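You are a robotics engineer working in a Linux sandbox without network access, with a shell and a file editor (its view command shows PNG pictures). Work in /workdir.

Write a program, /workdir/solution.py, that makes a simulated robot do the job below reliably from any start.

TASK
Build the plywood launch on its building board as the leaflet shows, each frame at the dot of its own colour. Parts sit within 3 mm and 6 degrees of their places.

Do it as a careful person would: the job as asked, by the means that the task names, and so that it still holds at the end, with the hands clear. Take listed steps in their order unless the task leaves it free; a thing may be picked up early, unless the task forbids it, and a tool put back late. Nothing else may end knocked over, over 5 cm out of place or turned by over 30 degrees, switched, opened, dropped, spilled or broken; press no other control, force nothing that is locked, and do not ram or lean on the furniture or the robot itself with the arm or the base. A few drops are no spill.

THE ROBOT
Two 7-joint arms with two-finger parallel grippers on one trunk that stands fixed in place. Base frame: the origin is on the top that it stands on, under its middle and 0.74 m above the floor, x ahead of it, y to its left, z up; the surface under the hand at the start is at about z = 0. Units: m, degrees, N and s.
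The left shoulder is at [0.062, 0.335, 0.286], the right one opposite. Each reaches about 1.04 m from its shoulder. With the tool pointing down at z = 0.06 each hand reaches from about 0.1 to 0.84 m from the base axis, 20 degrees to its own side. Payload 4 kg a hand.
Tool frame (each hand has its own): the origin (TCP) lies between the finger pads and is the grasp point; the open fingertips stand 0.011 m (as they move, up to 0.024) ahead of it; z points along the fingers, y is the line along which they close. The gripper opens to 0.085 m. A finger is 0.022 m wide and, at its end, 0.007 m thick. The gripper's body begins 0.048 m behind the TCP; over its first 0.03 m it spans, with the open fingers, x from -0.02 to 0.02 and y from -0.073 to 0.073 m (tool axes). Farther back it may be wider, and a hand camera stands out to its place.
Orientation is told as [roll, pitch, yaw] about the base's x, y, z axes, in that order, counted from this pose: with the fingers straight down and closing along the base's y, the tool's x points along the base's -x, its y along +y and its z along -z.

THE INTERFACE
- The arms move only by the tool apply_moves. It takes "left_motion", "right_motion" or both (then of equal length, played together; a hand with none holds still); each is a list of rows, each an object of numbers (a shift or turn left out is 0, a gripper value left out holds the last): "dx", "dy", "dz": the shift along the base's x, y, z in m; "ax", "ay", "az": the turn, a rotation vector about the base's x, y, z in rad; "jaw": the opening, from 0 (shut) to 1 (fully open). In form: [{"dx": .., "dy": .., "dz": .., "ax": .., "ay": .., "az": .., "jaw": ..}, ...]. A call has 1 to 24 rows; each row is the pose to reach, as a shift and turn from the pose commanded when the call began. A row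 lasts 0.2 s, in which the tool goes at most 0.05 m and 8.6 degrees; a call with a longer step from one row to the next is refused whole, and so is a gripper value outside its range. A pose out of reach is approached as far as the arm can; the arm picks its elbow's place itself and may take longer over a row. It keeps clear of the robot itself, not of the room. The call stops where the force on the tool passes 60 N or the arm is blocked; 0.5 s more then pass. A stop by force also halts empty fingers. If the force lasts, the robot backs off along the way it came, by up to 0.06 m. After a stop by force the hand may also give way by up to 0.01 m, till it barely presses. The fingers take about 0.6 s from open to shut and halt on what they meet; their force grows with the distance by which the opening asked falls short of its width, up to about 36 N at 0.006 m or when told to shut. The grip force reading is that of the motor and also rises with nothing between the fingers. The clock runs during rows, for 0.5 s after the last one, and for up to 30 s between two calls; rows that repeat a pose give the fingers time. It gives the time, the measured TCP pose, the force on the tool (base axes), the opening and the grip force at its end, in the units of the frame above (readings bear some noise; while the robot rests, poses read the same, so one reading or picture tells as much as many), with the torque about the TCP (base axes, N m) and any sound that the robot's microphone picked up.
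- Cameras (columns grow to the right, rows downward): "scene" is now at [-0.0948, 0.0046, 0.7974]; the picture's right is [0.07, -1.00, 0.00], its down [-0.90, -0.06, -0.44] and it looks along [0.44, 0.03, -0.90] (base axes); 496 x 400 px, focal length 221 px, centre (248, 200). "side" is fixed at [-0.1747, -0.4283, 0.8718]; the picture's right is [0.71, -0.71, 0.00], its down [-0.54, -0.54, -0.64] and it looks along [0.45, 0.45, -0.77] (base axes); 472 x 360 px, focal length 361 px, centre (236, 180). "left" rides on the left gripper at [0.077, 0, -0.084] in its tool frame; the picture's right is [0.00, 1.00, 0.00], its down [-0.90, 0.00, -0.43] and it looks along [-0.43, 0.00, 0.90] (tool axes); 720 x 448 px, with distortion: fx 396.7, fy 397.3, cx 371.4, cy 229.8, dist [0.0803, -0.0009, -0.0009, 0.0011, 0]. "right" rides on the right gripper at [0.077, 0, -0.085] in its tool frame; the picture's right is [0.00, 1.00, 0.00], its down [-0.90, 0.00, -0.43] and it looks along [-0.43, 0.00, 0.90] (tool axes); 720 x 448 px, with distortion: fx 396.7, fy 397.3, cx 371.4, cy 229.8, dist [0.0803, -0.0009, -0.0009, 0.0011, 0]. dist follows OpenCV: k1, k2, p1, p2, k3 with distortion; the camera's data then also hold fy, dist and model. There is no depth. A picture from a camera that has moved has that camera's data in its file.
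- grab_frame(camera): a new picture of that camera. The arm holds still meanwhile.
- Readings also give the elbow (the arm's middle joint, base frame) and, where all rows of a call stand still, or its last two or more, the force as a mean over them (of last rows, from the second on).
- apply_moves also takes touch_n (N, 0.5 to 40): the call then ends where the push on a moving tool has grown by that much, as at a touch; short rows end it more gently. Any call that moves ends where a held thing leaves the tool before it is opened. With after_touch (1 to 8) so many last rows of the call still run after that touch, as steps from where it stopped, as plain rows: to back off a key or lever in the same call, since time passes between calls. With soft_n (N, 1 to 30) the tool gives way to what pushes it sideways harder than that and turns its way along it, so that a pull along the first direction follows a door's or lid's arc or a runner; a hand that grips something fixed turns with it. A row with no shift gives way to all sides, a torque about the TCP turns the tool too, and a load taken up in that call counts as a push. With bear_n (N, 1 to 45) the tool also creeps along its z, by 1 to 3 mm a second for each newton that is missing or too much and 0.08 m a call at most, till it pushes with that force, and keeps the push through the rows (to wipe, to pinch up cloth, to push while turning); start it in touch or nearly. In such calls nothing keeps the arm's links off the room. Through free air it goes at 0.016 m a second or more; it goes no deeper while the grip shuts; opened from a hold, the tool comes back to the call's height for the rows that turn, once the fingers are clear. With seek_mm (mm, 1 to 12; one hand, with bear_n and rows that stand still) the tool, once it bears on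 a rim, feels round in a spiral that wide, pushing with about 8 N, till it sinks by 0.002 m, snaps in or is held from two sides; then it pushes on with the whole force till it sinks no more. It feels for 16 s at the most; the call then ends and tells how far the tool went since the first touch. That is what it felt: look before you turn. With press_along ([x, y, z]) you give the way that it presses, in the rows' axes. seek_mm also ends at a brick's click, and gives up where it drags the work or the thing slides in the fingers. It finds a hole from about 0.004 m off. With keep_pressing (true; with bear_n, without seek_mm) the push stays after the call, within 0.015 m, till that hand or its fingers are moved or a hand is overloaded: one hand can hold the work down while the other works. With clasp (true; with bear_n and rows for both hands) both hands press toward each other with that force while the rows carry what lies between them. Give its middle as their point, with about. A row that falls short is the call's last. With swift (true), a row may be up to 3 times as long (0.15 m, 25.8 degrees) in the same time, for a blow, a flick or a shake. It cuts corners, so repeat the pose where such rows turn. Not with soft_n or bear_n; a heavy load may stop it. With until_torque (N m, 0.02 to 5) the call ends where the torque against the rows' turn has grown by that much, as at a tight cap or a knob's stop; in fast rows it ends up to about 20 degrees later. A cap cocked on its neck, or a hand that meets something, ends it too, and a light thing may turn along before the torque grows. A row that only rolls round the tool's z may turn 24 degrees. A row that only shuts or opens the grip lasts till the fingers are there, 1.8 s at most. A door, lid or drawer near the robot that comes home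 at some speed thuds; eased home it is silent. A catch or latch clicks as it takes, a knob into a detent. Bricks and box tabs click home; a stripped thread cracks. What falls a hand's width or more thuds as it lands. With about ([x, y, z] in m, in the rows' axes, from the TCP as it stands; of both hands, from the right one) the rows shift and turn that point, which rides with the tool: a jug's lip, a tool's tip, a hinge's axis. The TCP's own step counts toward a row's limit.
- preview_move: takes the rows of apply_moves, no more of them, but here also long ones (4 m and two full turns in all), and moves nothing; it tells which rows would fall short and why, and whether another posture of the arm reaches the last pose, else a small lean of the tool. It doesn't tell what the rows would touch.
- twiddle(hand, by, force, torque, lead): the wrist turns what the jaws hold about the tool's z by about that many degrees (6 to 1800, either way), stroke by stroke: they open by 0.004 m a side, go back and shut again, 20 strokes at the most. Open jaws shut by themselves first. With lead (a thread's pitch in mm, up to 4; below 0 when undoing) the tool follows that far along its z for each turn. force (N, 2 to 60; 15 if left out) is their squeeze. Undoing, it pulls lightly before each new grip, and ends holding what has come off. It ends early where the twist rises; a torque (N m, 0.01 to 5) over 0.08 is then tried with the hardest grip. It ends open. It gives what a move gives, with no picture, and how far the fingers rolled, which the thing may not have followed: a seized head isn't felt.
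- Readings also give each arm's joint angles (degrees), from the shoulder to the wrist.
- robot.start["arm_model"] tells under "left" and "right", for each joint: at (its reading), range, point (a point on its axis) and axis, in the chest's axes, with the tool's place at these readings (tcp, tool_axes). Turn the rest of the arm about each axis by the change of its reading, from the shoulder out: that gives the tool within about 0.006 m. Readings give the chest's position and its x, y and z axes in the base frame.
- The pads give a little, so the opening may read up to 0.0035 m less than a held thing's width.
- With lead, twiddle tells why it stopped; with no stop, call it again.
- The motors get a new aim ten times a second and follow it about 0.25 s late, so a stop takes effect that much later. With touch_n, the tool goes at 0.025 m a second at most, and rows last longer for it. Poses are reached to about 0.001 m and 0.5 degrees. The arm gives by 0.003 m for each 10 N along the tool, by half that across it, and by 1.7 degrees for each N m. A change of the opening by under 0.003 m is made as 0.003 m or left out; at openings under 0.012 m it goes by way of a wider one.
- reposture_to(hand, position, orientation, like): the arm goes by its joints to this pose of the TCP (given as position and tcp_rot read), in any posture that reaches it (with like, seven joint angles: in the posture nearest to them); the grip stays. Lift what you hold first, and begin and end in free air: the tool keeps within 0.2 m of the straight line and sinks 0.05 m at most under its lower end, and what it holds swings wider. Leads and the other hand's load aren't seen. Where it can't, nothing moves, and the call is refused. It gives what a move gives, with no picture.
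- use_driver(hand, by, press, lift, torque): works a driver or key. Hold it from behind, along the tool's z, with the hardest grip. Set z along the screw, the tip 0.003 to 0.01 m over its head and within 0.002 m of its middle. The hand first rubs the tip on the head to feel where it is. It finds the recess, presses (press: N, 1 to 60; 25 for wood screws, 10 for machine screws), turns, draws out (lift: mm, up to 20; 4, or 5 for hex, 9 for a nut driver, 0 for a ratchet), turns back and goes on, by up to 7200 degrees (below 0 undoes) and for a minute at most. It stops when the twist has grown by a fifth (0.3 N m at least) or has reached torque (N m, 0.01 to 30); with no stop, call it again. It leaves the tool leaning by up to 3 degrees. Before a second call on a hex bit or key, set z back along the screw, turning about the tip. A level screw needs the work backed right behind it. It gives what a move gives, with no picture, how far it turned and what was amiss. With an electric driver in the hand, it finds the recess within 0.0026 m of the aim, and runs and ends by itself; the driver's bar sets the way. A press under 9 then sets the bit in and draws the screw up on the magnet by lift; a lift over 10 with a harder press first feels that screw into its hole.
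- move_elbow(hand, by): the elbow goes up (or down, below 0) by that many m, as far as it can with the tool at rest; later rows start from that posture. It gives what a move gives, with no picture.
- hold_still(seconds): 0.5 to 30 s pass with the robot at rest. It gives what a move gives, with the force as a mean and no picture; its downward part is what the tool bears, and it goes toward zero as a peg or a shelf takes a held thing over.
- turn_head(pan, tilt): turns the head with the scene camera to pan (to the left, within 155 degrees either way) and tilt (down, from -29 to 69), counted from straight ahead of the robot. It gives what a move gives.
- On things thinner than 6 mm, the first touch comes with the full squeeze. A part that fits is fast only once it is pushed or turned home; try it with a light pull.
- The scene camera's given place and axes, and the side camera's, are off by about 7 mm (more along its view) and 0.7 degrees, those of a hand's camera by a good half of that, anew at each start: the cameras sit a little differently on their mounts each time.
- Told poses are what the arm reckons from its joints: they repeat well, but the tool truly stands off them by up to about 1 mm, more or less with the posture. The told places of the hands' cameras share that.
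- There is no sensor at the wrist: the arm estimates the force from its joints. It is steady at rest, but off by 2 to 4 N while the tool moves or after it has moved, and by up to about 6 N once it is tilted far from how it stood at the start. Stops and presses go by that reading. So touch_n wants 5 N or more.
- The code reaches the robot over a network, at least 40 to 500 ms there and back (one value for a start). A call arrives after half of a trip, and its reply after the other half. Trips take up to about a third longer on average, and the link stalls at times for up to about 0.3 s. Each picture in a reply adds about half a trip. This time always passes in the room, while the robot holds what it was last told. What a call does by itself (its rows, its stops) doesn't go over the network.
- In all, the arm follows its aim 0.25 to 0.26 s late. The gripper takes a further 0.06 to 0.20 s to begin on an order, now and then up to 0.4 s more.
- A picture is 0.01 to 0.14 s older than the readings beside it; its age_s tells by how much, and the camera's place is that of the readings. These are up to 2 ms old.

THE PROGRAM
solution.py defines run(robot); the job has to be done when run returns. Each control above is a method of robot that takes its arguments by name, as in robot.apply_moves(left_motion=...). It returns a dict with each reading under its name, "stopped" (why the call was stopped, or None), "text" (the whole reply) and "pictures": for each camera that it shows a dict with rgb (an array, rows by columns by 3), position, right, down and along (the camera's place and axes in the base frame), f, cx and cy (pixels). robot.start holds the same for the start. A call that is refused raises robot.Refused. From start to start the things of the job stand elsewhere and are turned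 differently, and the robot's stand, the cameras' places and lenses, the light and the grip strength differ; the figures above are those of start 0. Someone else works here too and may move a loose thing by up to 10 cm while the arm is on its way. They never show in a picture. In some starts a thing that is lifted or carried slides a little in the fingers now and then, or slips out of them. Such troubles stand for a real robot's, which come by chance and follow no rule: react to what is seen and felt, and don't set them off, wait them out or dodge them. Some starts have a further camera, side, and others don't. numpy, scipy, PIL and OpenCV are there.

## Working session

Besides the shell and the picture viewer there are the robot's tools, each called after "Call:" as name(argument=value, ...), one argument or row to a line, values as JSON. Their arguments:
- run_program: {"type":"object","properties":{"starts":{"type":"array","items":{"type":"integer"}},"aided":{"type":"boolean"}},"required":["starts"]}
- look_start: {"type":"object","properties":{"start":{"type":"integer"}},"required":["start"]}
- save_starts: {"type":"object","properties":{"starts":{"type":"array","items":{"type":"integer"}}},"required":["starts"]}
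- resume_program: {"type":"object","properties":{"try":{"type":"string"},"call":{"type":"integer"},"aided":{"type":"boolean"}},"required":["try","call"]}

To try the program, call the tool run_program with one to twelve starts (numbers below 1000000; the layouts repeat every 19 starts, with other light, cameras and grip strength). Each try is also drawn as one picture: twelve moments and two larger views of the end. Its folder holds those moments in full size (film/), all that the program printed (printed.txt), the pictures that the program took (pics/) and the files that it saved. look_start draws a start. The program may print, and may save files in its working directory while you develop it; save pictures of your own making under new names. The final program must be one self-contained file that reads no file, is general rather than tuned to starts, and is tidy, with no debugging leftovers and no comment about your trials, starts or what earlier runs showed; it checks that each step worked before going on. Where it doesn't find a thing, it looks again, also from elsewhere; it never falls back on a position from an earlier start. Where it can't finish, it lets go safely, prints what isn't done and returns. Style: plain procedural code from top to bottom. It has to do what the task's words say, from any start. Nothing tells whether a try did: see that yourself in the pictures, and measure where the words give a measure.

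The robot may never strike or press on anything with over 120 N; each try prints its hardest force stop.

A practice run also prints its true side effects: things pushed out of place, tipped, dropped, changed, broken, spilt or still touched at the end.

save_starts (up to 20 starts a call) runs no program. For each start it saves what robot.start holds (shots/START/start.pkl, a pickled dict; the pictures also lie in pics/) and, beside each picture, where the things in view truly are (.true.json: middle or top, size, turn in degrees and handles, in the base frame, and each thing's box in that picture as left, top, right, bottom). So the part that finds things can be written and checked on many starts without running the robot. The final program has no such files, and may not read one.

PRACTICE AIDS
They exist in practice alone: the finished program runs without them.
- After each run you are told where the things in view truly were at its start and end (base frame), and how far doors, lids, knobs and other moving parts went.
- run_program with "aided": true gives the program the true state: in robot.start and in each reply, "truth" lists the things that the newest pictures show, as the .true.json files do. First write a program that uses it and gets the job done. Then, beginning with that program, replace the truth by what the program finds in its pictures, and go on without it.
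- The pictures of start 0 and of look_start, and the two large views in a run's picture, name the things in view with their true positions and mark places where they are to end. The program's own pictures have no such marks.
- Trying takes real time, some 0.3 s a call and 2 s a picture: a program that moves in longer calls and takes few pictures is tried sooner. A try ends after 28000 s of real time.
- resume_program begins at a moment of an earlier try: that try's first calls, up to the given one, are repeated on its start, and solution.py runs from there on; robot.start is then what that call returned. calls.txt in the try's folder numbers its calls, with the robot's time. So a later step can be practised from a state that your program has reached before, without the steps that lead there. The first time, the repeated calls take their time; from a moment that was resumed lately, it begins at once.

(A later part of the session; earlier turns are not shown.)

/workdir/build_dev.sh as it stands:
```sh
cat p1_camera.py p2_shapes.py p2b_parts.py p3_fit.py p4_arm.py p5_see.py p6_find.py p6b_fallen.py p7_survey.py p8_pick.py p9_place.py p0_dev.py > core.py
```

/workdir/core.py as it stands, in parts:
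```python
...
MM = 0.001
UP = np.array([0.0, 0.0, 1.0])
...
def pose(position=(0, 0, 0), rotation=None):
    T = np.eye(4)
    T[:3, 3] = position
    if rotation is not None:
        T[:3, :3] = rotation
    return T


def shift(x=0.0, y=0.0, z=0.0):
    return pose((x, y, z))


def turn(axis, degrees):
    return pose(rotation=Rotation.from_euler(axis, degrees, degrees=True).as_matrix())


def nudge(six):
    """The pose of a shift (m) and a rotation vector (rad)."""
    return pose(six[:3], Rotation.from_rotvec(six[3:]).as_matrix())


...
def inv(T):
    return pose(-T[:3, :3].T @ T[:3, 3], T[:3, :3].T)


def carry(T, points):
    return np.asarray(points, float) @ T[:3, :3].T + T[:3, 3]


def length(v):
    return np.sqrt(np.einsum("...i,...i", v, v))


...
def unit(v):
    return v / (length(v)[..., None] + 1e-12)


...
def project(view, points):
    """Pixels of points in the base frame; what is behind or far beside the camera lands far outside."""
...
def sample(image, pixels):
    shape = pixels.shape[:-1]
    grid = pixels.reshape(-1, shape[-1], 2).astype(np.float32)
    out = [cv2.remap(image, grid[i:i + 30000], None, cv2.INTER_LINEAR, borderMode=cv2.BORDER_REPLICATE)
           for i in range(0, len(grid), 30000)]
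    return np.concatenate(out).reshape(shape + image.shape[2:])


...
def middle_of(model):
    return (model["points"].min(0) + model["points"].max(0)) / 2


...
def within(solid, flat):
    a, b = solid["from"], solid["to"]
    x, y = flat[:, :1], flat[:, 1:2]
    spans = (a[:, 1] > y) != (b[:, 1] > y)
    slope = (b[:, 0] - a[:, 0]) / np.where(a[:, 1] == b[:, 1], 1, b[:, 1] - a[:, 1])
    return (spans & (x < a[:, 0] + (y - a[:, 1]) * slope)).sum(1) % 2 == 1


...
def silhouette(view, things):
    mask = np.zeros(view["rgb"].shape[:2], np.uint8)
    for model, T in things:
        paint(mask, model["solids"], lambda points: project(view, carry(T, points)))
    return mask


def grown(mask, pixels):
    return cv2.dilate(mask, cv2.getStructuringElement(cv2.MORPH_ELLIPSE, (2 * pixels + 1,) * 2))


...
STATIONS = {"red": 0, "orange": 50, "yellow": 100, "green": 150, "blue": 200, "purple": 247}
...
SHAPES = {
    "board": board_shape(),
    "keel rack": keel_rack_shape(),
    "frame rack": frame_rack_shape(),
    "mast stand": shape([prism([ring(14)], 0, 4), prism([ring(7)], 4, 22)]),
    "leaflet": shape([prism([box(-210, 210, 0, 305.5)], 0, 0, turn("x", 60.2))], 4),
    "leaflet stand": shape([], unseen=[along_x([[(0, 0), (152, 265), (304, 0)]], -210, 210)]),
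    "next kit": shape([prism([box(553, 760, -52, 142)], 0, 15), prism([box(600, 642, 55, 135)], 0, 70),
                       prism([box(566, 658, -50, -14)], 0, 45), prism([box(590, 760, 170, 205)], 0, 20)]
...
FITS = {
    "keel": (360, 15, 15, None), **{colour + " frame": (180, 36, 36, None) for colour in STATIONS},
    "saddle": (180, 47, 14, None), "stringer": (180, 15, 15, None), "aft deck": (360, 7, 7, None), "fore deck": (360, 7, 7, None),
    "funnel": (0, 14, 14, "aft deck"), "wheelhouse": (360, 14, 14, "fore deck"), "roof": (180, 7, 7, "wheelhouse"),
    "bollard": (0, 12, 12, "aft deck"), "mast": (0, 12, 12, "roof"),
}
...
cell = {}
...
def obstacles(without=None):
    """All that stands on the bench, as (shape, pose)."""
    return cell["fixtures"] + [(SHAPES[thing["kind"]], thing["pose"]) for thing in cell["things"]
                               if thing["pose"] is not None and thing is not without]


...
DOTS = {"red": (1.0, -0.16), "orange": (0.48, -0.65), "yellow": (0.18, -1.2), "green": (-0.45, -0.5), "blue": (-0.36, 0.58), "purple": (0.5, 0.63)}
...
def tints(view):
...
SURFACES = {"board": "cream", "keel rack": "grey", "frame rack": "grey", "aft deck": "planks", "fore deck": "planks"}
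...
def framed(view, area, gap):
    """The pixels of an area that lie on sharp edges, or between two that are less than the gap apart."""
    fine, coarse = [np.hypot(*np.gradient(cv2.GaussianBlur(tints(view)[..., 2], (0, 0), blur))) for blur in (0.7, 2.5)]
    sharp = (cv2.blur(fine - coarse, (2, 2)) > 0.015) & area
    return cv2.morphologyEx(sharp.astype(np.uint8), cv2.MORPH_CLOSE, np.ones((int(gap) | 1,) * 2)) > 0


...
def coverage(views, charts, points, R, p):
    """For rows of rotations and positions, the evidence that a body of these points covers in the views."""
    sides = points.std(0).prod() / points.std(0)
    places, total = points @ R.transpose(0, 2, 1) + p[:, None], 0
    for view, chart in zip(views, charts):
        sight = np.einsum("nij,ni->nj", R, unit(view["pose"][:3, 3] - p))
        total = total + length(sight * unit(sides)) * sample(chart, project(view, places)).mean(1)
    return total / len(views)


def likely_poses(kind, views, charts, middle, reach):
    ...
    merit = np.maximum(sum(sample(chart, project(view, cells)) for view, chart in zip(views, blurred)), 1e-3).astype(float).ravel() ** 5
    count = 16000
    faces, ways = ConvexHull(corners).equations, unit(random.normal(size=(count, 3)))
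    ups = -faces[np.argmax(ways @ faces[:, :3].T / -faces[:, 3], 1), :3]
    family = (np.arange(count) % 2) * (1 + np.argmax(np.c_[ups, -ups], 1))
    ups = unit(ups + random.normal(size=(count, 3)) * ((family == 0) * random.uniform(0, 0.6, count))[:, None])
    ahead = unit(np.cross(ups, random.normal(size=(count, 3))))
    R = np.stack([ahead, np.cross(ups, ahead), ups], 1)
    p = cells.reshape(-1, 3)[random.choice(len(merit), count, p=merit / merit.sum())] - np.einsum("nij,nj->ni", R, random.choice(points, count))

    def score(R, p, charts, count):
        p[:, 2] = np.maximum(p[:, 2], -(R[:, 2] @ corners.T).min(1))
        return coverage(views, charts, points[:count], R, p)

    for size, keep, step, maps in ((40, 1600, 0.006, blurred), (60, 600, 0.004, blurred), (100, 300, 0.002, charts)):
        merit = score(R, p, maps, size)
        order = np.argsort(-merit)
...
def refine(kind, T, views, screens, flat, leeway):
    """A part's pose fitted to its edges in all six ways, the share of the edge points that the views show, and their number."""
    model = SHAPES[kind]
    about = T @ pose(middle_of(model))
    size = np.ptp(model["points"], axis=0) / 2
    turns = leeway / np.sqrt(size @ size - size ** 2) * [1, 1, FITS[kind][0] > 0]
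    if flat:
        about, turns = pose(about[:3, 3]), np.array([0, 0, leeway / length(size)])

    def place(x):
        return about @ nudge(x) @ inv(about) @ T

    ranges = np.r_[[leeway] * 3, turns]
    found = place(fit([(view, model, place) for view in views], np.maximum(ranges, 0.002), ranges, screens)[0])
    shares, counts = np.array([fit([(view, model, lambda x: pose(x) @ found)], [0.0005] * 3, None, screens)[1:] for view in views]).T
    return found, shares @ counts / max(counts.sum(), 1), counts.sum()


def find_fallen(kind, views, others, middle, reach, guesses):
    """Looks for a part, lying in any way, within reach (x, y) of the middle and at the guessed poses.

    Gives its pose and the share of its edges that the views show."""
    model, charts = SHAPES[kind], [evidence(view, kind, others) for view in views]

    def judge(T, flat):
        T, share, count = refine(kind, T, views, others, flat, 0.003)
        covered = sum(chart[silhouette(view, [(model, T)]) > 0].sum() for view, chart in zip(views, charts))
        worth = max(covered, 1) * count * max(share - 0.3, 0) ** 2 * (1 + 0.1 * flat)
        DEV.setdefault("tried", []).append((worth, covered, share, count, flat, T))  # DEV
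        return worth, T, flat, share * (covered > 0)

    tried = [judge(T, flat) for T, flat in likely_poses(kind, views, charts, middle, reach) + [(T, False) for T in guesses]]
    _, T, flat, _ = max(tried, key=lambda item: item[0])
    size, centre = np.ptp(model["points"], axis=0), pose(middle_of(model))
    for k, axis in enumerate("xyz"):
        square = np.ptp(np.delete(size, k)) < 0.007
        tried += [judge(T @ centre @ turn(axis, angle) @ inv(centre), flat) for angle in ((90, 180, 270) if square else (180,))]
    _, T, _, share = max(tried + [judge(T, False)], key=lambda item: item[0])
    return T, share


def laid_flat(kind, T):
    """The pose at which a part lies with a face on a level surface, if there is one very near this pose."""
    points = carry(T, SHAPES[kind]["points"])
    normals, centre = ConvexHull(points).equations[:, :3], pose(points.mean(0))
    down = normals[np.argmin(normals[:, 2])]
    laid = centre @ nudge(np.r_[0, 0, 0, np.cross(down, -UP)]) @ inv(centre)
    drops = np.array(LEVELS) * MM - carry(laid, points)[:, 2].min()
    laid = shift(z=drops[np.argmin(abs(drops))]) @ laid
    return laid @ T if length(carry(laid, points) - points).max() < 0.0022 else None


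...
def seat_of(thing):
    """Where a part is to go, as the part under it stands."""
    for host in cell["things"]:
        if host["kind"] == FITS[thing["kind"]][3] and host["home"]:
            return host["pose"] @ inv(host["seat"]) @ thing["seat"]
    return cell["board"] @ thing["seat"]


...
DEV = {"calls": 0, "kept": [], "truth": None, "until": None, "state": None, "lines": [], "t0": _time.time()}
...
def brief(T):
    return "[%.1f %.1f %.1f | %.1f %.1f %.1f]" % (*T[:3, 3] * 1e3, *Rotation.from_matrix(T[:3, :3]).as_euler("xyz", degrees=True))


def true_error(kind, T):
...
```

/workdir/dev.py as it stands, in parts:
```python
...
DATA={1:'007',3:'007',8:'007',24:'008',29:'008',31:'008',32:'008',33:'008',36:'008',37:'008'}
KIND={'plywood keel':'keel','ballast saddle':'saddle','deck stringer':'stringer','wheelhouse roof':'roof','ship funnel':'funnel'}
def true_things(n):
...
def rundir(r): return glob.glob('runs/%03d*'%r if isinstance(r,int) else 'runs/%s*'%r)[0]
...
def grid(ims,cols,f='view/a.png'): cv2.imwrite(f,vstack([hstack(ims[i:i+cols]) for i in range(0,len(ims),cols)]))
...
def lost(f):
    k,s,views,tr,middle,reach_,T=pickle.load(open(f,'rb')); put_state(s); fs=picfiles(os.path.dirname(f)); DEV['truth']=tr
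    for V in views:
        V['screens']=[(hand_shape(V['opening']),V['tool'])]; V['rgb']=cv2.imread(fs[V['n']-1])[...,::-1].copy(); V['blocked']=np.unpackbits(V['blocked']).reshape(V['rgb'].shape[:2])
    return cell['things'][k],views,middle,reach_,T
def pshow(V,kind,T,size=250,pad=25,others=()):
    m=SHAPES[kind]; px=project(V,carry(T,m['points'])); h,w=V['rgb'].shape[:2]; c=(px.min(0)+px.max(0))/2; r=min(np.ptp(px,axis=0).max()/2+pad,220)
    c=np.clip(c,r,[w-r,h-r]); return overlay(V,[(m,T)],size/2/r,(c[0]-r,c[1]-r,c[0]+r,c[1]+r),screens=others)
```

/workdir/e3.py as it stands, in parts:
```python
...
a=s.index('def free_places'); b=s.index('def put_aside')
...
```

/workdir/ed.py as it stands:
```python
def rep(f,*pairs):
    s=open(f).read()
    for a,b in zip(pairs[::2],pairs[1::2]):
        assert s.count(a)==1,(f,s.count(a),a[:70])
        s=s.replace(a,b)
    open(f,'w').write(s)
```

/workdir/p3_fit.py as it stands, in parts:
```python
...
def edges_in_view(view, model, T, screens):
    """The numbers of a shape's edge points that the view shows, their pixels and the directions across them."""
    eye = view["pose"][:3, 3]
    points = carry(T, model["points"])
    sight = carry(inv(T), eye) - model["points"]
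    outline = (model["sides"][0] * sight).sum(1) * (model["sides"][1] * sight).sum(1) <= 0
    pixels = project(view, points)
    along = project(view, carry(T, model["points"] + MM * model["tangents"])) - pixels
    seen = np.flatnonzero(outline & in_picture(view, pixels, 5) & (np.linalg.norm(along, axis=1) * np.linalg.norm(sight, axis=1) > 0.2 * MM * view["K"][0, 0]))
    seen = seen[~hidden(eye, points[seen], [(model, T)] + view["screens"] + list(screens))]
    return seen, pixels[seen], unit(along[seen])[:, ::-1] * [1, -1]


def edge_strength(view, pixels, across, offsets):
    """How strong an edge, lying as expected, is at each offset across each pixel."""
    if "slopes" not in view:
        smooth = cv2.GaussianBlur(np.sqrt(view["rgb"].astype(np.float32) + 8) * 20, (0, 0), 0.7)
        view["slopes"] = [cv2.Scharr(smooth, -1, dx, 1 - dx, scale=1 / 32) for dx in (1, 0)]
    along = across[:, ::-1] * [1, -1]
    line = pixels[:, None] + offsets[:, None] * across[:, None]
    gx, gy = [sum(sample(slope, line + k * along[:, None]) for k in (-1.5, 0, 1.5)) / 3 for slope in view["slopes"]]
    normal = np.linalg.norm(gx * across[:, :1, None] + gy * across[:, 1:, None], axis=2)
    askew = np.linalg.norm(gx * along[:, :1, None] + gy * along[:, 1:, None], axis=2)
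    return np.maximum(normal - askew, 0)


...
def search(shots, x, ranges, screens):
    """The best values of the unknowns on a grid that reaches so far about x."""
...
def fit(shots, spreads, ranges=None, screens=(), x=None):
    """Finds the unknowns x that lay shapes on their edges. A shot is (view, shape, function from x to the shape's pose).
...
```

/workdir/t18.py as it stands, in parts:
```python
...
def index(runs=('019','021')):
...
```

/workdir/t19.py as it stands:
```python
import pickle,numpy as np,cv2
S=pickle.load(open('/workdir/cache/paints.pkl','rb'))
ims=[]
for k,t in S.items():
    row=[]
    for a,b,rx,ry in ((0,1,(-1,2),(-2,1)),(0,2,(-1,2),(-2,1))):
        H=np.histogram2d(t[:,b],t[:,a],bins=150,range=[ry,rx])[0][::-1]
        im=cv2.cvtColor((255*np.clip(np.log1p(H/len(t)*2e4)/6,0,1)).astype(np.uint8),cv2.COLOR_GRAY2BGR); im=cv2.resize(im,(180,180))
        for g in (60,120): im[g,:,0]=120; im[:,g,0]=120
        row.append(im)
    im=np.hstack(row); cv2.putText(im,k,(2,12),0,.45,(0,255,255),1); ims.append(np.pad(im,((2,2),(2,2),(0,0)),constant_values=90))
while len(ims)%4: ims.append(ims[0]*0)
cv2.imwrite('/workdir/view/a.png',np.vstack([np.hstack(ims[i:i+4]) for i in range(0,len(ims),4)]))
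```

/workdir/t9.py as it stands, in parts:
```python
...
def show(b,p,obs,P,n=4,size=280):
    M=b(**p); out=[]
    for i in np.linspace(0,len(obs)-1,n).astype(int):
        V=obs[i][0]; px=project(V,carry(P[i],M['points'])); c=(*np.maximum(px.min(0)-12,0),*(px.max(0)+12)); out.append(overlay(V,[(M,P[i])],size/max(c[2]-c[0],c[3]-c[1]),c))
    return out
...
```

View /workdir/view/a.png

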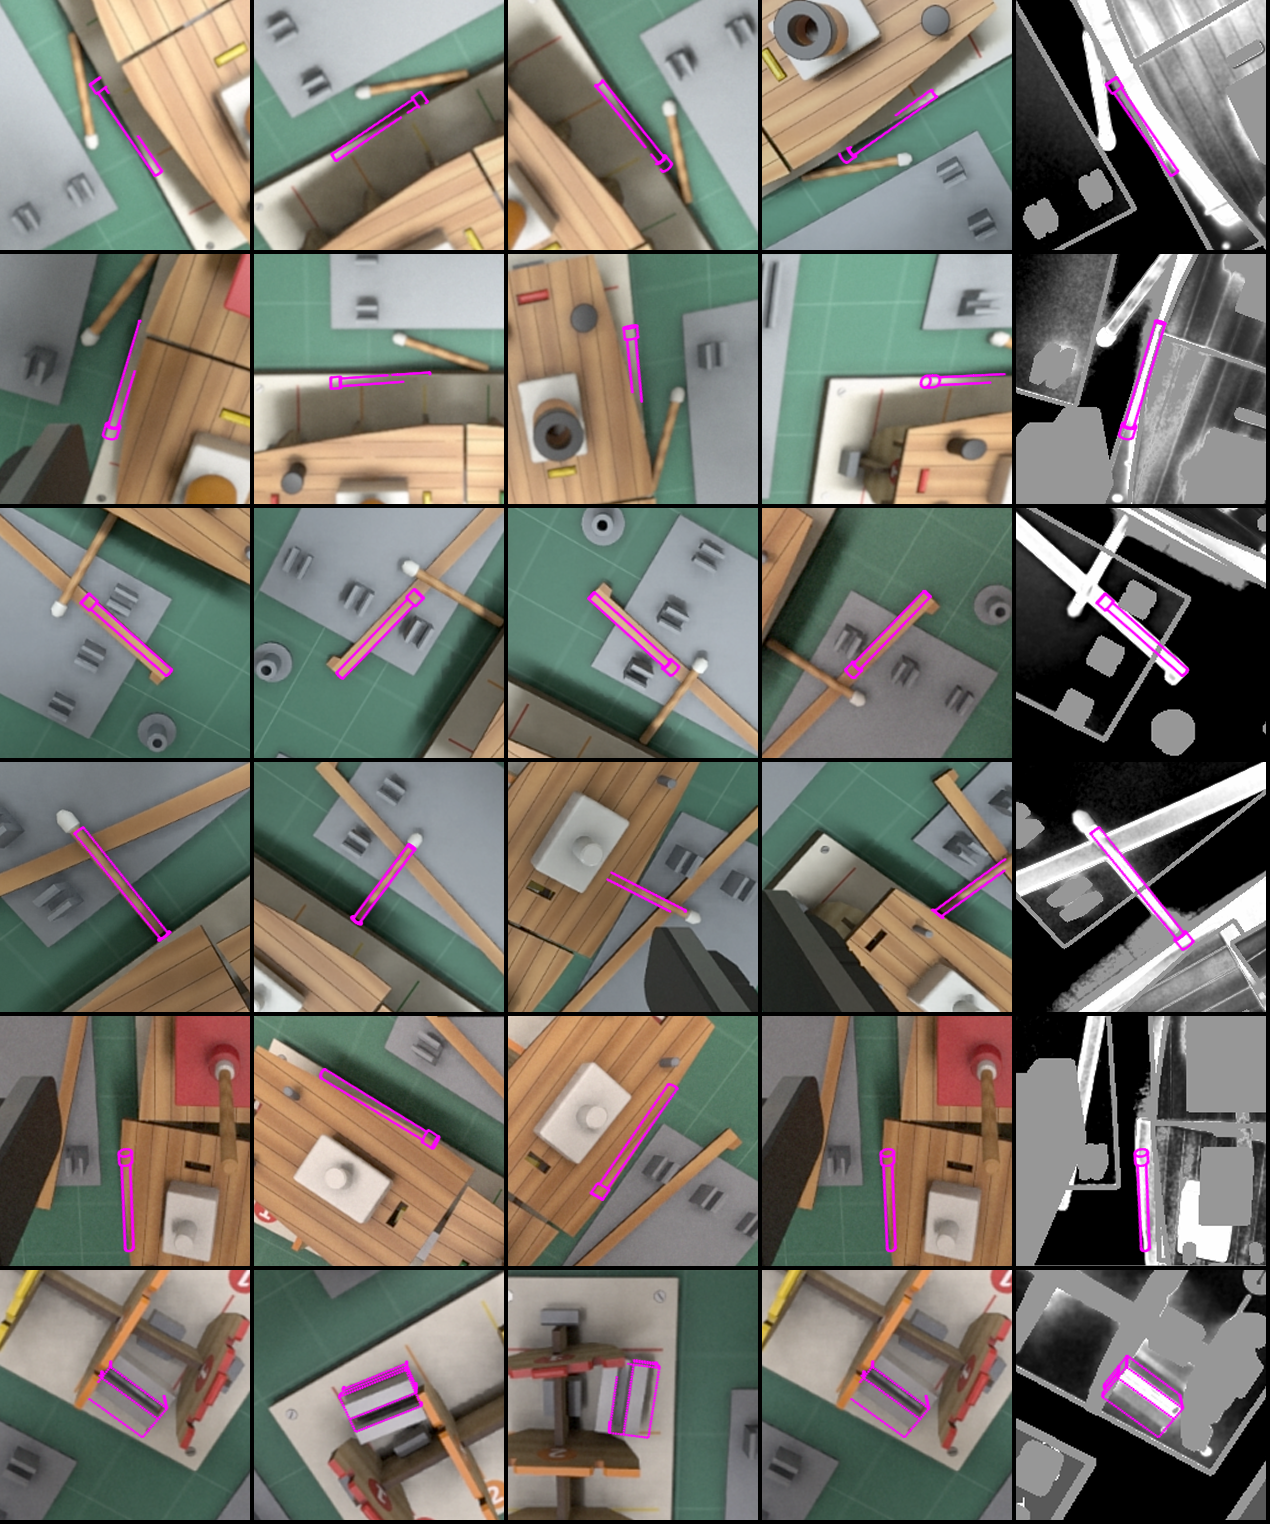

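```bash
cd /workdir && export OMP_NUM_THREADS=1; cat > t21.py <<'E'
from t18 import *
I=index(); S={}; rg=np.random.default_rng(0)
def add(k,t):
    if len(t)>200: S.setdefault(k,[]).append(t[rg.integers(0,len(t),min(len(t),600))])
names={id(m):k for k,m in SHAPES.items()}
for e in I:
    if e['stage']=='closer' and e['share']>.72:
        thing,views,middle,rch,T0=lost(e['dir']+'/lost_%d.pkl'%e['n']); T=cell['board']@e['T']; k=e['kind']; oth=obstacles(thing)
        for V in views[:2]:
            own=grown(silhouette(V,[(SHAPES[k],T)]),3)|V['blocked']; sil=[silhouette(V,[o]) for o in oth]
            t=tints(V); add('mat',t[(grown(functools.reduce(np.bitwise_or,sil),3)|own)==0])
            for i,(m,P) in enumerate(oth):
                nm=names[id(m)]; z=carry(P,m['points'])[:,2].max()
                above=[s for j,s in enumerate(sil) if j!=i and (names[id(oth[j][0])] not in ('board','keel rack','frame rack')) and not(nm.endswith('deck') and carry(oth[j][1],oth[j][0]['points'])[:,2].max()<.083 and P[2,3]>.05)]
                ab=grown(functools.reduce(np.bitwise_or,above,own*0),2)|own
                if nm in SURFACES:
                    top,rest=[silhouette(V,[({"solids":s},P)]) for s in (m['solids'][:1],m['solids'][1:])]
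                    add(nm,t[(grown(rest|(1-top),2)|ab)==0])
                elif nm in('roof','mast','wheelhouse','saddle','funnel'): add(nm,t[(grown(1-sil[i],1)|ab)==0])
pickle.dump({k:np.concatenate(v) for k,v in S.items()},open('cache/paints.pkl','wb'))
for k,v in S.items():
    t=np.concatenate(v); print(k,len(t))
    for lo,hi in ((-3,-1.2),(-1.2,-.6),(-.6,-.1),(-.1,.3),(.3,2)):
        s=t[(t[:,2]>=lo)&(t[:,2]<hi)]
        if len(s)>.01*len(t): q=np.percentile(s,[16,50,84],axis=0); print('   L %.1f..%.1f %3.0f%%'%(lo,hi,100*len(s)/len(t)),q[1].round(2),((q[2]-q[0])/2).round(3))
E
python3 t21.py; python3 t19.py
```

```text
mat 176400
   L -1.2..-0.6   1% [-0.48 -0.25 -0.72] [0.082 0.051 0.155]
   L -0.6..-0.1  26% [-0.48 -0.21 -0.22] [0.044 0.021 0.129]
   L -0.1..0.3  70% [-0.45 -0.19  0.05] [0.046 0.017 0.095]
   L 0.3..2.0   3% [-0.37 -0.15  0.35] [0.088 0.032 0.062]
board 157185
   L -3.0..-1.2   1% [ 0.15 -0.36 -1.35] [0.107 0.107 0.192]
   L -1.2..-0.6   5% [ 0.14 -0.26 -0.82] [0.058 0.098 0.195]
   L -0.6..-0.1   6% [ 0.11 -0.14 -0.31] [0.158 0.076 0.177]
   L -0.1..0.3  10% [ 0.08 -0.1   0.14] [0.059 0.038 0.132]
   L 0.3..2.0  77% [ 0.07 -0.07  0.7 ] [0.037 0.023 0.186]
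keel rack 128314
   L -1.2..-0.6   2% [-0.06 -0.04 -0.73] [0.148 0.062 0.158]
   L -0.6..-0.1   7% [ 0.    0.02 -0.25] [0.067 0.037 0.163]
   L -0.1..0.3  52% [0.01 0.05 0.18] [0.03  0.013 0.102]
   L 0.3..2.0  39% [0.   0.05 0.45] [0.034 0.016 0.122]
frame rack 118800
   L -1.2..-0.6   2% [-0.   -0.   -0.74] [0.085 0.039 0.141]
   L -0.6..-0.1  25% [ 0.01  0.03 -0.25] [0.032 0.017 0.135]
   L -0.1..0.3  50% [0.02 0.05 0.12] [0.029 0.015 0.138]
   L 0.3..2.0  23% [0.01 0.05 0.42] [0.03  0.01  0.108]
saddle 66080
   L -1.2..-0.6  10% [-0.35 -0.17 -0.7 ] [0.13  0.052 0.109]
   L -0.6..-0.1  32% [-0.21 -0.11 -0.39] [0.191 0.055 0.166]
   L -0.1..0.3  37% [ 0.08 -0.02  0.08] [0.043 0.022 0.099]
   L 0.3..2.0  20% [0.02 0.   0.46] [0.033 0.02  0.151]
fore deck 38593
   L -3.0..-1.2   2% [ 0.28 -0.71 -1.44] [0.225 0.176 0.227]
   L -1.2..-0.6   4% [ 0.36 -0.49 -0.89] [0.068 0.136 0.186]
   L -0.6..-0.1   8% [ 0.37 -0.46 -0.27] [0.052 0.059 0.172]
   L -0.1..0.3  59% [ 0.37 -0.46  0.18] [0.044 0.051 0.106]
   L 0.3..2.0  27% [ 0.33 -0.44  0.36] [0.041 0.042 0.047]
mast 33310
   L -1.2..-0.6   7% [ 0.36 -0.63 -0.68] [0.048 0.058 0.07 ]
   L -0.6..-0.1  47% [ 0.34 -0.55 -0.32] [0.148 0.115 0.158]
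   L -0.1..0.3  21% [ 0.05 -0.22  0.04] [0.358 0.206 0.142]
   L 0.3..2.0  25% [ 0.05 -0.04  0.56] [0.041 0.032 0.189]
aft deck 55202
   L -3.0..-1.2   5% [ 0.3  -0.48 -1.49] [0.147 0.188 0.356]
   L -1.2..-0.6   7% [ 0.27 -0.46 -0.88] [0.121 0.13  0.2  ]
   L -0.6..-0.1  12% [ 0.37 -0.43 -0.29] [0.157 0.16  0.163]
   L -0.1..0.3  63% [ 0.35 -0.43  0.16] [0.051 0.047 0.102]
   L 0.3..2.0  12% [ 0.31 -0.4   0.35] [0.046 0.077 0.062]
funnel 41908
   L -3.0..-1.2  16% [ 0.01 -0.16 -1.45] [0.261 0.194 0.428]
   L -1.2..-0.6  32% [ 0.31 -0.83 -0.75] [0.242 0.788 0.176]
   L -0.6..-0.1  44% [ 0.43 -1.36 -0.43] [0.248 0.805 0.138]
   L -0.1..0.3   7% [-0.42 -0.18 -0.01] [0.211 0.025 0.072]
wheelhouse 52453
   L -3.0..-1.2   6% [-0.53 -0.13 -1.32] [0.501 0.246 0.119]
   L -1.2..-0.6  15% [-0.   -0.16 -0.88] [0.239 0.213 0.23 ]
   L -0.6..-0.1  42% [-0.03 -0.11 -0.28] [0.05  0.047 0.161]
   L -0.1..0.3  25% [-0.03 -0.1   0.02] [0.043 0.037 0.111]
   L 0.3..2.0  11% [ 0.02 -0.03  0.62] [0.036 0.021 0.174]
roof 21532
   L -3.0..-1.2  13% [ 1.38 -0.02 -1.65] [0.429 0.097 0.349]
   L -1.2..-0.6  47% [ 1.18  0.06 -0.71] [0.061 0.024 0.116]
   L -0.6..-0.1  33% [ 0.95  0.05 -0.39] [0.175 0.034 0.18 ]
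   L -0.1..0.3   6% [ 0.64 -0.02  0.05] [0.188 0.048 0.094]
```

View /workdir/view/a.png

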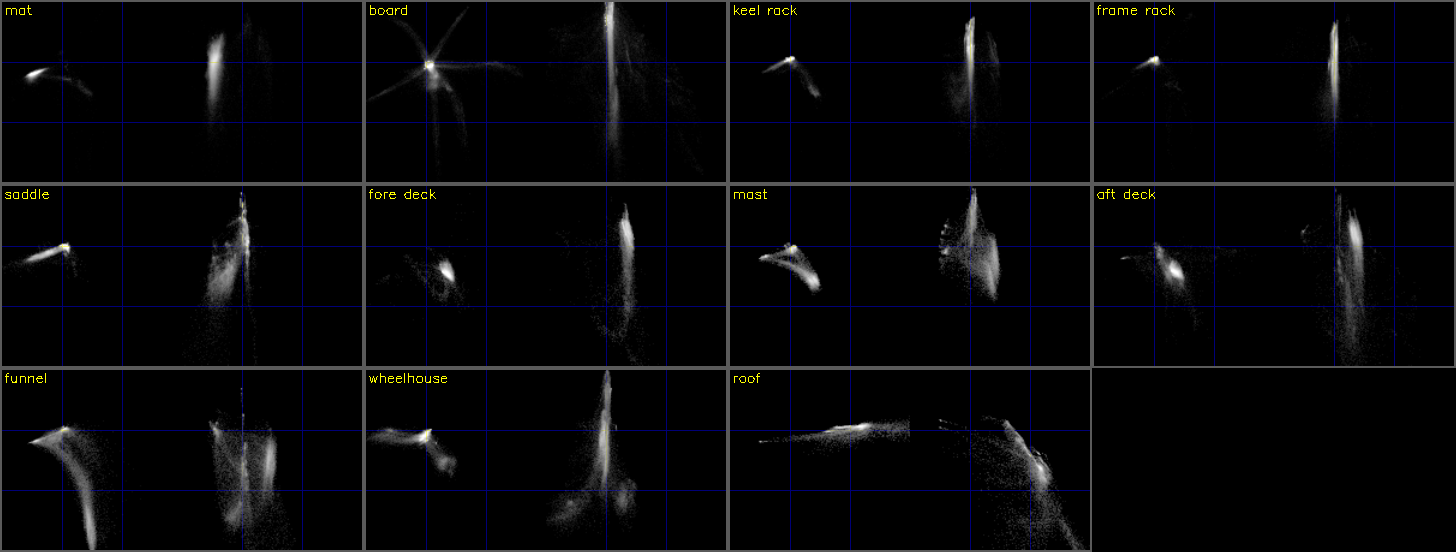

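```bash
cd /workdir && mkdir -p old/c6 && cp p*.py old/c6/ && cat > p6b_fallen.py <<'E'


# ---------------------------------------------------------------- finding a part that may lie any way round

# Mean and spread of redness, blueness and lightness.
PAINTS = {
    "mat": ((-0.47, -0.19, -0.1), (0.08, 0.05, 0.35)), "cream": ((0.06, -0.07, 0.6), (0.05, 0.04, 0.3)),
    "shade": ((0.12, -0.21, -0.6), (0.06, 0.09, 0.5)), "grey": ((0, 0.04, 0.05), (0.04, 0.03, 0.35)),
    "ply": ((0.18, -0.31, 0.3), (0.06, 0.08, 0.55)), "planks": ((0.34, -0.47, -0.05), (0.07, 0.1, 0.45)),
    "white": ((0, -0.04, 0.2), (0.07, 0.06, 0.55)), "sheen": ((-0.18, -0.1, -0.45), (0.1, 0.05, 0.3)),
    "black": ((-0.08, -0.06, -0.9), (0.16, 0.11, 0.55)), "ochre": ((0.46, -1.3, -0.3), (0.1, 0.5, 0.45)),
    **{colour: ((*dot, 0), (0.17, 0.22, 0.55)) for colour, dot in DOTS.items()}, "red": ((1.1, 0, -0.6), (0.3, 0.12, 0.6)),
}
PAINTED = {
    "board": ["cream", "shade"], "keel rack": ["grey"], "frame rack": ["grey"], "mast stand": ["grey"], "next kit": list(PAINTS),
    "keel": ["ply"], **{colour + " frame": ["ply", colour] for colour in STATIONS}, "saddle": ["white", "sheen"],
    "stringer": ["planks"], "aft deck": ["planks", "white"], "fore deck": ["planks", "white"], "wheelhouse": ["white", "black"],
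    "roof": ["red"], "funnel": ["ochre", "black"], "bollard": ["black"], "mast": ["planks", "white"],
}
# The height (mm) and paint of a spot that tells a part's ends apart.
MARKS = {**{colour + " frame": (43, colour) for colour in STATIONS}, "funnel": (38, "black"), "mast": (74, "white")}
SURFACES = ("board", "keel rack", "frame rack", "aft deck", "fore deck")
LEVELS = (0, 4, 12, 78)  # The heights (mm) of the mat, the racks, the board and the decks.


def likeness(view, paints):
    """For each pixel, the logarithm of how likely it is that one of the paints looks so."""
    logs = [-0.5 * length((tints(view) - mean) / spread) ** 2 - np.log(spread).sum() for mean, spread in np.float32([PAINTS[p] for p in paints])]
    return functools.reduce(np.maximum, logs, 0.5)


def framed(view, area, gap):
    """The pixels of an area that lie on sharp edges, or between two that are less than the gap apart."""
    fine, coarse = [np.hypot(*np.gradient(cv2.GaussianBlur(tints(view)[..., 2], (0, 0), blur))) for blur in (0.7, 2.5)]
    sharp = (cv2.blur(fine - coarse, (2, 2)) > 0.015) & area
    return cv2.morphologyEx(sharp.astype(np.uint8), cv2.MORPH_CLOSE, np.ones((int(gap) | 1,) * 2)) > 0


def fresh_edges(view, others):
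    """For each pixel, the edge there as a vector at twice its angle; none where the other things have edges."""
    known = np.zeros_like(view["blocked"])
    for model, T in others:
        known[tuple(np.round(edges_in_view(view, model, T, others)[1]).astype(int).T[::-1])] = 1
    gx, gy = slopes(view)
    twice = np.dstack([(gy * gy - gx * gx).sum(2), -2 * (gx * gy).sum(2)])
    return twice * ((grown(known, 2) == 0) / (length(twice) + 60))[..., None]


def evidence(view, kind, others):
    """Maps of whether a pixel shows the part (1) or what would else be there (-1), the same for its mark, and the fresh edges."""
    own, behind = likeness(view, PAINTED[kind]), likeness(view, ["mat"])
    lowest = np.full(own.shape, -1.0)
    for model, T in others:
        [name], body = [name for name in SHAPES if SHAPES[name] is model], silhouette(view, [(model, T)])
        if body.any():
            near = grown(body, 2) > 0
            behind[near], lowest[near] = np.maximum(behind, likeness(view, PAINTED[name] + ["grey"] * (name == "board")))[near], 0
        if body.any() and name in SURFACES:
            top, rest = [silhouette(view, [({"solids": solids}, T)]) for solids in (model["solids"][:1], model["solids"][1:])]
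            bare = grown(rest | (1 - top), 2) == 0
            behind[bare], lowest[bare] = likeness(view, [paint for paint in PAINTED[name] if paint != "white"])[bare], -1
            if kind == "saddle" and name.endswith("rack"):
                inner = (grown(rest | (1 - top), 5) | view["blocked"]) == 0
                sharp = framed(view, inner, 0.022 * view["K"][0, 0] / view["pose"][2, 3])
                behind[bare] = (own + np.where(sharp, -3, 1.5) * inner)[bare]
    mark = likeness(view, [MARKS[kind][1]]) if kind in MARKS else own
    rest = likeness(view, PAINTED[kind][:1])
    charts = np.dstack([np.clip((own - behind) / 3, lowest, 1), np.clip((mark - np.maximum(behind, rest)) / 3, lowest, 1), fresh_edges(view, others)])
    charts[view["blocked"] > 0] = 0
    charts[[0, 1, 2, -1]] = charts[:, [0, -1]] = 0
    return charts.astype(np.float32)


@functools.cache
def probes(kind):
    """From a part's middle: points spread through it, points of its mark, and pairs of points on its edges."""
    model, random, points = SHAPES[kind], np.random.default_rng(0), []
    for solid in model["solids"]:
        low, high = np.r_[solid["from"].min(0), solid["z"][0]], np.r_[solid["from"].max(0), solid["z"][1]]
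        inside = random.uniform(low, high, (int(4e6 * np.sort(high - low)[1:].prod()) + 100, 3))
        points.append(carry(inv(solid["into"]), inside[within(solid, inside[:, :2])]))
    body = random.permutation(np.concatenate(points))
    mark = body[np.argsort(length(body - MARKS.get(kind, [0])[0] * MM * UP))[:len(body) // 12]]
    edges = random.permutation(np.flatnonzero(model["sides"][0][:, 0] * model["sides"][1][:, 0] <= 0))
    pairs = np.stack([model["points"], model["points"] + MM * model["tangents"]])[:, edges]
    return body[:100] - middle_of(model), random.permutation(mark)[:6] - middle_of(model), pairs - middle_of(model)


def support(kind, views, charts, R, p, count):
    """For rows of rotations and places of a part's middle, how well the evidence in the views bears them out."""
    (body, mark, pairs), total = probes(kind), 0
    sides = unit(body.std(0).prod() / body.std(0))
    points = np.concatenate([body[:count], mark, *pairs[:, :count // 2]])
    for view, chart in zip(views, charts):
        sight = unit(view["pose"][:3, 3] - p)
        if FITS[kind][0] == 0:
            across = unit(np.cross(R[..., 2], sight))
            R = np.stack([np.cross(across, R[..., 2]), across, R[..., 2]], 2)
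        pixels, ends = np.split(project(view, points @ R.transpose(0, 2, 1) + p[:, None]), [-(count // 2)], 1)
        inside, marked, edges = np.split(sample(chart, pixels), [count, -(count // 2)], 1)
        u, v = np.moveaxis(unit(ends - pixels[:, -(count // 2):]), -1, 0)
        covered = inside[..., 0].mean(1) + WM * (kind in MARKS) * marked[..., 1].mean(1)
        outlined = (edges[..., 2] * (u * u - v * v) + edges[..., 3] * 2 * u * v).mean(1)
        total = total + length(np.einsum("nij,ni->nj", R, sight) * sides) * covered + WE * outlined
    return total / len(views)


WM, WE = 0.3, 2.0


def likely_poses(kind, views, charts, middle, reach):
    """(Pose, whether it lies on a face) of the distinct poses that the evidence bears out best, by a random search.

    They are kept in families: the leaning ones, and one for each side that may be up."""
    random, model, points = np.random.default_rng(len(views)), SHAPES[kind], probes(kind)[0]
    centre = middle_of(model)
    corners = model["points"][ConvexHull(model["points"]).vertices] - centre
    radius = length(corners).max()
    axes = [np.arange(m - r, m + r, 0.005) for m, r in zip(middle, reach)] + [np.arange(0.003, 0.15, 0.007)]
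    cells = np.stack(np.meshgrid(*axes), -1).reshape(-1, len(axes[2]), 3)
    coarse, medium, fine = [[cv2.GaussianBlur(chart, (0, 0), blur) for chart in charts] for blur in (3, 1.8, 0.8)]
    seen = sum(sample(chart, project(view, cells)) for view, chart in zip(views, coarse))
    merit = np.maximum(seen[..., 0], 1e-3).astype(float).ravel() ** 5
    count = 16000
    faces, ways = ConvexHull(corners).equations, unit(random.normal(size=(count, 3)))
    ups = -faces[np.argmax(ways @ faces[:, :3].T / -faces[:, 3], 1), :3]
    family = (np.arange(count) % 2) * (1 + np.argmax(np.c_[ups, -ups], 1))
    ups = unit(ups + random.normal(size=(count, 3)) * ((family == 0) * random.uniform(0, 0.6, count))[:, None])
    ahead = unit(np.cross(ups, random.normal(size=(count, 3))))
    R = np.stack([ahead, np.cross(ups, ahead), ups], 1)
    p = cells.reshape(-1, 3)[random.choice(len(merit), count, p=merit / merit.sum())] - np.einsum("nij,nj->ni", R, random.choice(points, count))

    def score(R, p, charts, count):
        p[:, 2] = np.maximum(p[:, 2], -(R[:, 2] @ corners.T).min(1))
        return support(kind, views, charts, R, p, count)

    for size, keep, step, maps in ((30, 1200, 0.006, coarse), (50, 400, 0.004, medium), (100, 180, 0.002, fine)):
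        merit = score(R, p, maps, size)
        order = np.argsort(-merit)
        best = np.concatenate([order[family[order] == k][:keep // (6 if k else 2)] for k in range(7)])
        R, p, family, merit = R[best], p[best], family[best], merit[best]
        for _ in range(24000 // keep):
            moves = random.normal(size=(len(p), 6)) * step * random.uniform(0, 1, (len(p), 6)) ** 2 * 2
            moves[family > 0, 3:5] = 0
            about = Rotation.from_rotvec(moves[:, 3:] / radius).as_matrix()
            spin = (family == 0)[:, None] * random.normal(size=p.shape) * step * 30 * (points.std(0) / points.std(0).max()) ** 4
            R1, p1 = about @ R @ Rotation.from_rotvec(spin).as_matrix(), p + moves[:, :3]
            tried = score(R1, p1, maps, size)
            better = tried > merit
            R[better], p[better], merit[better] = R1[better], p1[better], tried[better]
    period, poses, marks, quota = FITS[kind][0], [], [], [8] + [3] * 6
    for k in np.argsort(-merit):
        x, z = R[k, :, 0], R[k, :, 2]
        mark = np.r_[p[k] / 0.01, 3 * z, 3 * x * (period == 360), 2 * np.outer(x, x).ravel() * (period == 180), 2 * (family[k] > 0)]
        if merit[k] > 0.5 * merit.max() > 0 and quota[family[k]] and all(length(mark - seen) > 1 for seen in marks):
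            quota[family[k]] -= 1
            marks.append(mark)
            poses.append((pose(p[k], R[k]) @ pose(-centre), family[k] > 0))
    return poses


def refine(kind, T, views, screens, flat, leeway):
    """A part's pose fitted to its edges in all six ways, the share of the edge points that the views show, and their number."""
    model = SHAPES[kind]
    about = T @ pose(middle_of(model))
    size = np.ptp(model["points"], axis=0) / 2
    turns = leeway / np.sqrt(size @ size - size ** 2) * [1, 1, FITS[kind][0] > 0]
    if flat:
        about, turns = pose(about[:3, 3]), np.array([0, 0, leeway / length(size)])

    def place(x):
        return about @ nudge(x) @ inv(about) @ T

    ranges = np.r_[[leeway] * 3, turns]
    found = place(fit([(view, model, place) for view in views], np.maximum(ranges, 0.002), ranges, screens)[0])
    shares, counts = np.array([fit([(view, model, lambda x: pose(x) @ found)], [0.0005] * 3, None, screens)[1:] for view in views]).T
    return found, shares @ counts / max(counts.sum(), 1), counts.sum()


def find_fallen(kind, views, others, middle, reach, guesses):
    """Looks for a part, lying in any way, within reach (x, y) of the middle and at the guessed poses.

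    Gives its pose and the share of its edges that the views show."""
    model, charts = SHAPES[kind], [evidence(view, kind, others) for view in views]
    size, centre = np.ptp(model["points"], axis=0), pose(middle_of(model))

    def judge(T, flat):
        T, share, count = refine(kind, T, views, others, flat, 0.003)
        [borne] = support(kind, views, charts, T[None, :3, :3], (T @ centre)[None, :3, 3], 100)
        worth = max(borne, 0) ** 2 * count * max(share - 0.3, 0) ** 2 * (1 + 0.1 * flat)
        DEV.setdefault("tried", []).append((worth, borne, share, count, flat, T))  # DEV
        return worth, T, flat, share * (borne > 0)

    tried = [judge(T, flat) for T, flat in likely_poses(kind, views, charts, middle, reach) + [(T, False) for T in guesses]]
    _, T, flat, _ = max(tried, key=lambda item: item[0])
    for k, axis in enumerate("xyz"):
        square = np.ptp(np.delete(size, k)) < 0.007
        tried += [judge(T @ centre @ turn(axis, angle) @ inv(centre), flat) for angle in ((90, 180, 270) if square else (180,))]
    _, T, _, share = max(tried + [judge(T, False)], key=lambda item: item[0])
    return T, share


def laid_flat(kind, T):
    """The pose at which a part lies with a face on a level surface, if there is one very near this pose."""
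    points = carry(T, SHAPES[kind]["points"])
    normals, centre = ConvexHull(points).equations[:, :3], pose(points.mean(0))
    down = normals[np.argmin(normals[:, 2])]
    laid = centre @ nudge(np.r_[0, 0, 0, np.cross(down, -UP)]) @ inv(centre)
    drops = np.array(LEVELS) * MM - carry(laid, points)[:, 2].min()
    laid = shift(z=drops[np.argmin(abs(drops))]) @ laid
    return laid @ T if length(carry(laid, points) - points).max() < 0.0022 else None
E
python3 - <<'E'
from ed import rep
rep('p3_fit.py','''def edge_strength(view, pixels, across, offsets):
    """How strong an edge, lying as expected, is at each offset across each pixel."""
    if "slopes" not in view:
        smooth = cv2.GaussianBlur(np.sqrt(view["rgb"].astype(np.float32) + 8) * 20, (0, 0), 0.7)
        view["slopes"] = [cv2.Scharr(smooth, -1, dx, 1 - dx, scale=1 / 32) for dx in (1, 0)]
''','''def slopes(view):
    if "slopes" not in view:
        smooth = cv2.GaussianBlur(np.sqrt(view["rgb"].astype(np.float32) + 8) * 20, (0, 0), 0.7)
        view["slopes"] = [cv2.Scharr(smooth, -1, dx, 1 - dx, scale=1 / 32) for dx in (1, 0)]
    return view["slopes"]


def edge_strength(view, pixels, across, offsets):
    """How strong an edge, lying as expected, is at each offset across each pixel."""
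''','for slope in view["slopes"]]','for slope in slopes(view)]')
E
cat > t11.py <<'E'
from dev import *
import sys,time,core
ims=[]; G=[]
for k in ('WM','WE'):
    if k in os.environ: setattr(core,k,float(os.environ[k]))
def evshow(V,kind,others,T,pad):
    c=evidence(V,kind,others); V=dict(V); g=(c[...,0]+1)*100; V['rgb']=np.clip(np.dstack([g,g+100*np.maximum(c[...,1],0)*(kind in MARKS),g+200*length(c[...,2:])]),0,255).astype(np.uint8); return pshow(V,kind,T,pad=pad)
for f in sys.argv[1:]:
    r,n=f.split(':'); r={'57':'019_start57','60':'019_start60','63':'019_start63'}.get(r,'021_start'+r if len(r)==2 else r); f=rundir(r)+'/lost_%s.pkl'%n
    thing,views,middle,rch,T0=lost(f); kind=thing['kind']; t=time.time(); DEV['tried']=[]
    others=obstacles(thing); T,sure=find_fallen(kind,views,others,middle,rch,G or [seat_of(thing)]); G=[T] if os.environ.get("G") else []
    print(f[5:],kind,'%.1fs'%(time.time()-t),'%.2f'%sure,None if T is None else (brief(inv(cell['board'])@T),true_error(kind,T)))
    for w,c,s,n,fl,P in sorted(DEV['tried'],key=lambda a:-a[0])[:int(os.environ.get('N',0))]: print('    %.0f sup %.2f share %.2f n %d %s'%(w,c,s,n,fl),brief(inv(cell['board'])@P))
    pad=int(os.environ.get('P',25)); ims+=[pshow(V,kind,T,others=others,pad=pad) for V in (views*2)[:4]]+[evshow(views[0],kind,others,T,pad)]
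grid(ims,5)
E
sh build_dev.sh; export OMP_NUM_THREADS=1; N=2 P=40 python3 t11.py 79:23 76:51 78:61 81:102 81:104 76:19 2>&1 | cut -c1-170
```

```text
021_start79/lost_23.pkl purple frame 15.5s 0.88 ('[203.6 2.6 78.8 | 94.7 77.8 -113.9]', 'true-est [16.5 30.2 -7.8 | 0.9]')
    486 sup 1.34 share 0.88 n 795 False [203.6 2.6 78.8 | 94.7 77.8 -113.9]
    485 sup 1.34 share 0.88 n 795 False [203.6 2.6 78.8 | 94.7 77.8 -113.9]
021_start76/lost_51.pkl roof 37.7s 0.70 ('[225.6 -4.4 102.3 | 0.6 -68.3 -179.2]', 'true-est [0.6 -9.9 -27.3 | 1.2]')
    136 sup 0.82 share 0.70 n 1258 False [225.6 -4.4 102.3 | 0.6 -68.3 -179.2]
    132 sup 0.81 share 0.70 n 1258 False [225.6 -4.4 102.3 | -0.6 68.3 0.7]
021_start78/lost_61.pkl mast 15.6s 0.78 ('[148.7 67.5 5.2 | 88.8 20.5 -109.4]', '')
    713 sup 1.85 share 0.78 n 824 True [148.7 67.5 5.2 | 88.8 20.5 -109.4]
    713 sup 1.85 share 0.78 n 824 True [148.6 67.5 5.2 | -88.8 -20.5 70.6]
021_start81/lost_102.pkl mast 53.6s 0.75 ('[87.0 68.2 2.7 | -75.0 53.7 10.5]', '')
    389 sup 1.17 share 0.75 n 1406 False [87.0 68.2 2.7 | -75.0 53.7 10.5]
    388 sup 1.17 share 0.75 n 1406 False [87.0 68.2 2.7 | -75.0 53.7 10.5]
021_start81/lost_104.pkl mast 23.6s 0.51 ('[127.5 63.3 74.3 | -86.8 69.5 93.8]', '')
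    38 sup 1.08 share 0.51 n 673 True [127.5 63.3 74.3 | -86.8 69.5 93.8]
    37 sup 1.07 share 0.51 n 673 True [127.5 63.4 74.3 | -88.8 -20.5 90.4]
021_start76/lost_19.pkl saddle 20.5s 0.67 ('[22.8 32.5 33.9 | -180.0 -0.0 172.0]', 'true-est [0.9 -0.8 -21.9 | -0.1]')
    111 sup 0.87 share 0.67 n 949 True [22.8 32.5 33.9 | -180.0 -0.0 172.0]
    97 sup 0.82 share 0.67 n 951 True [22.8 32.5 33.9 | 180.0 0.0 -7.9]
```

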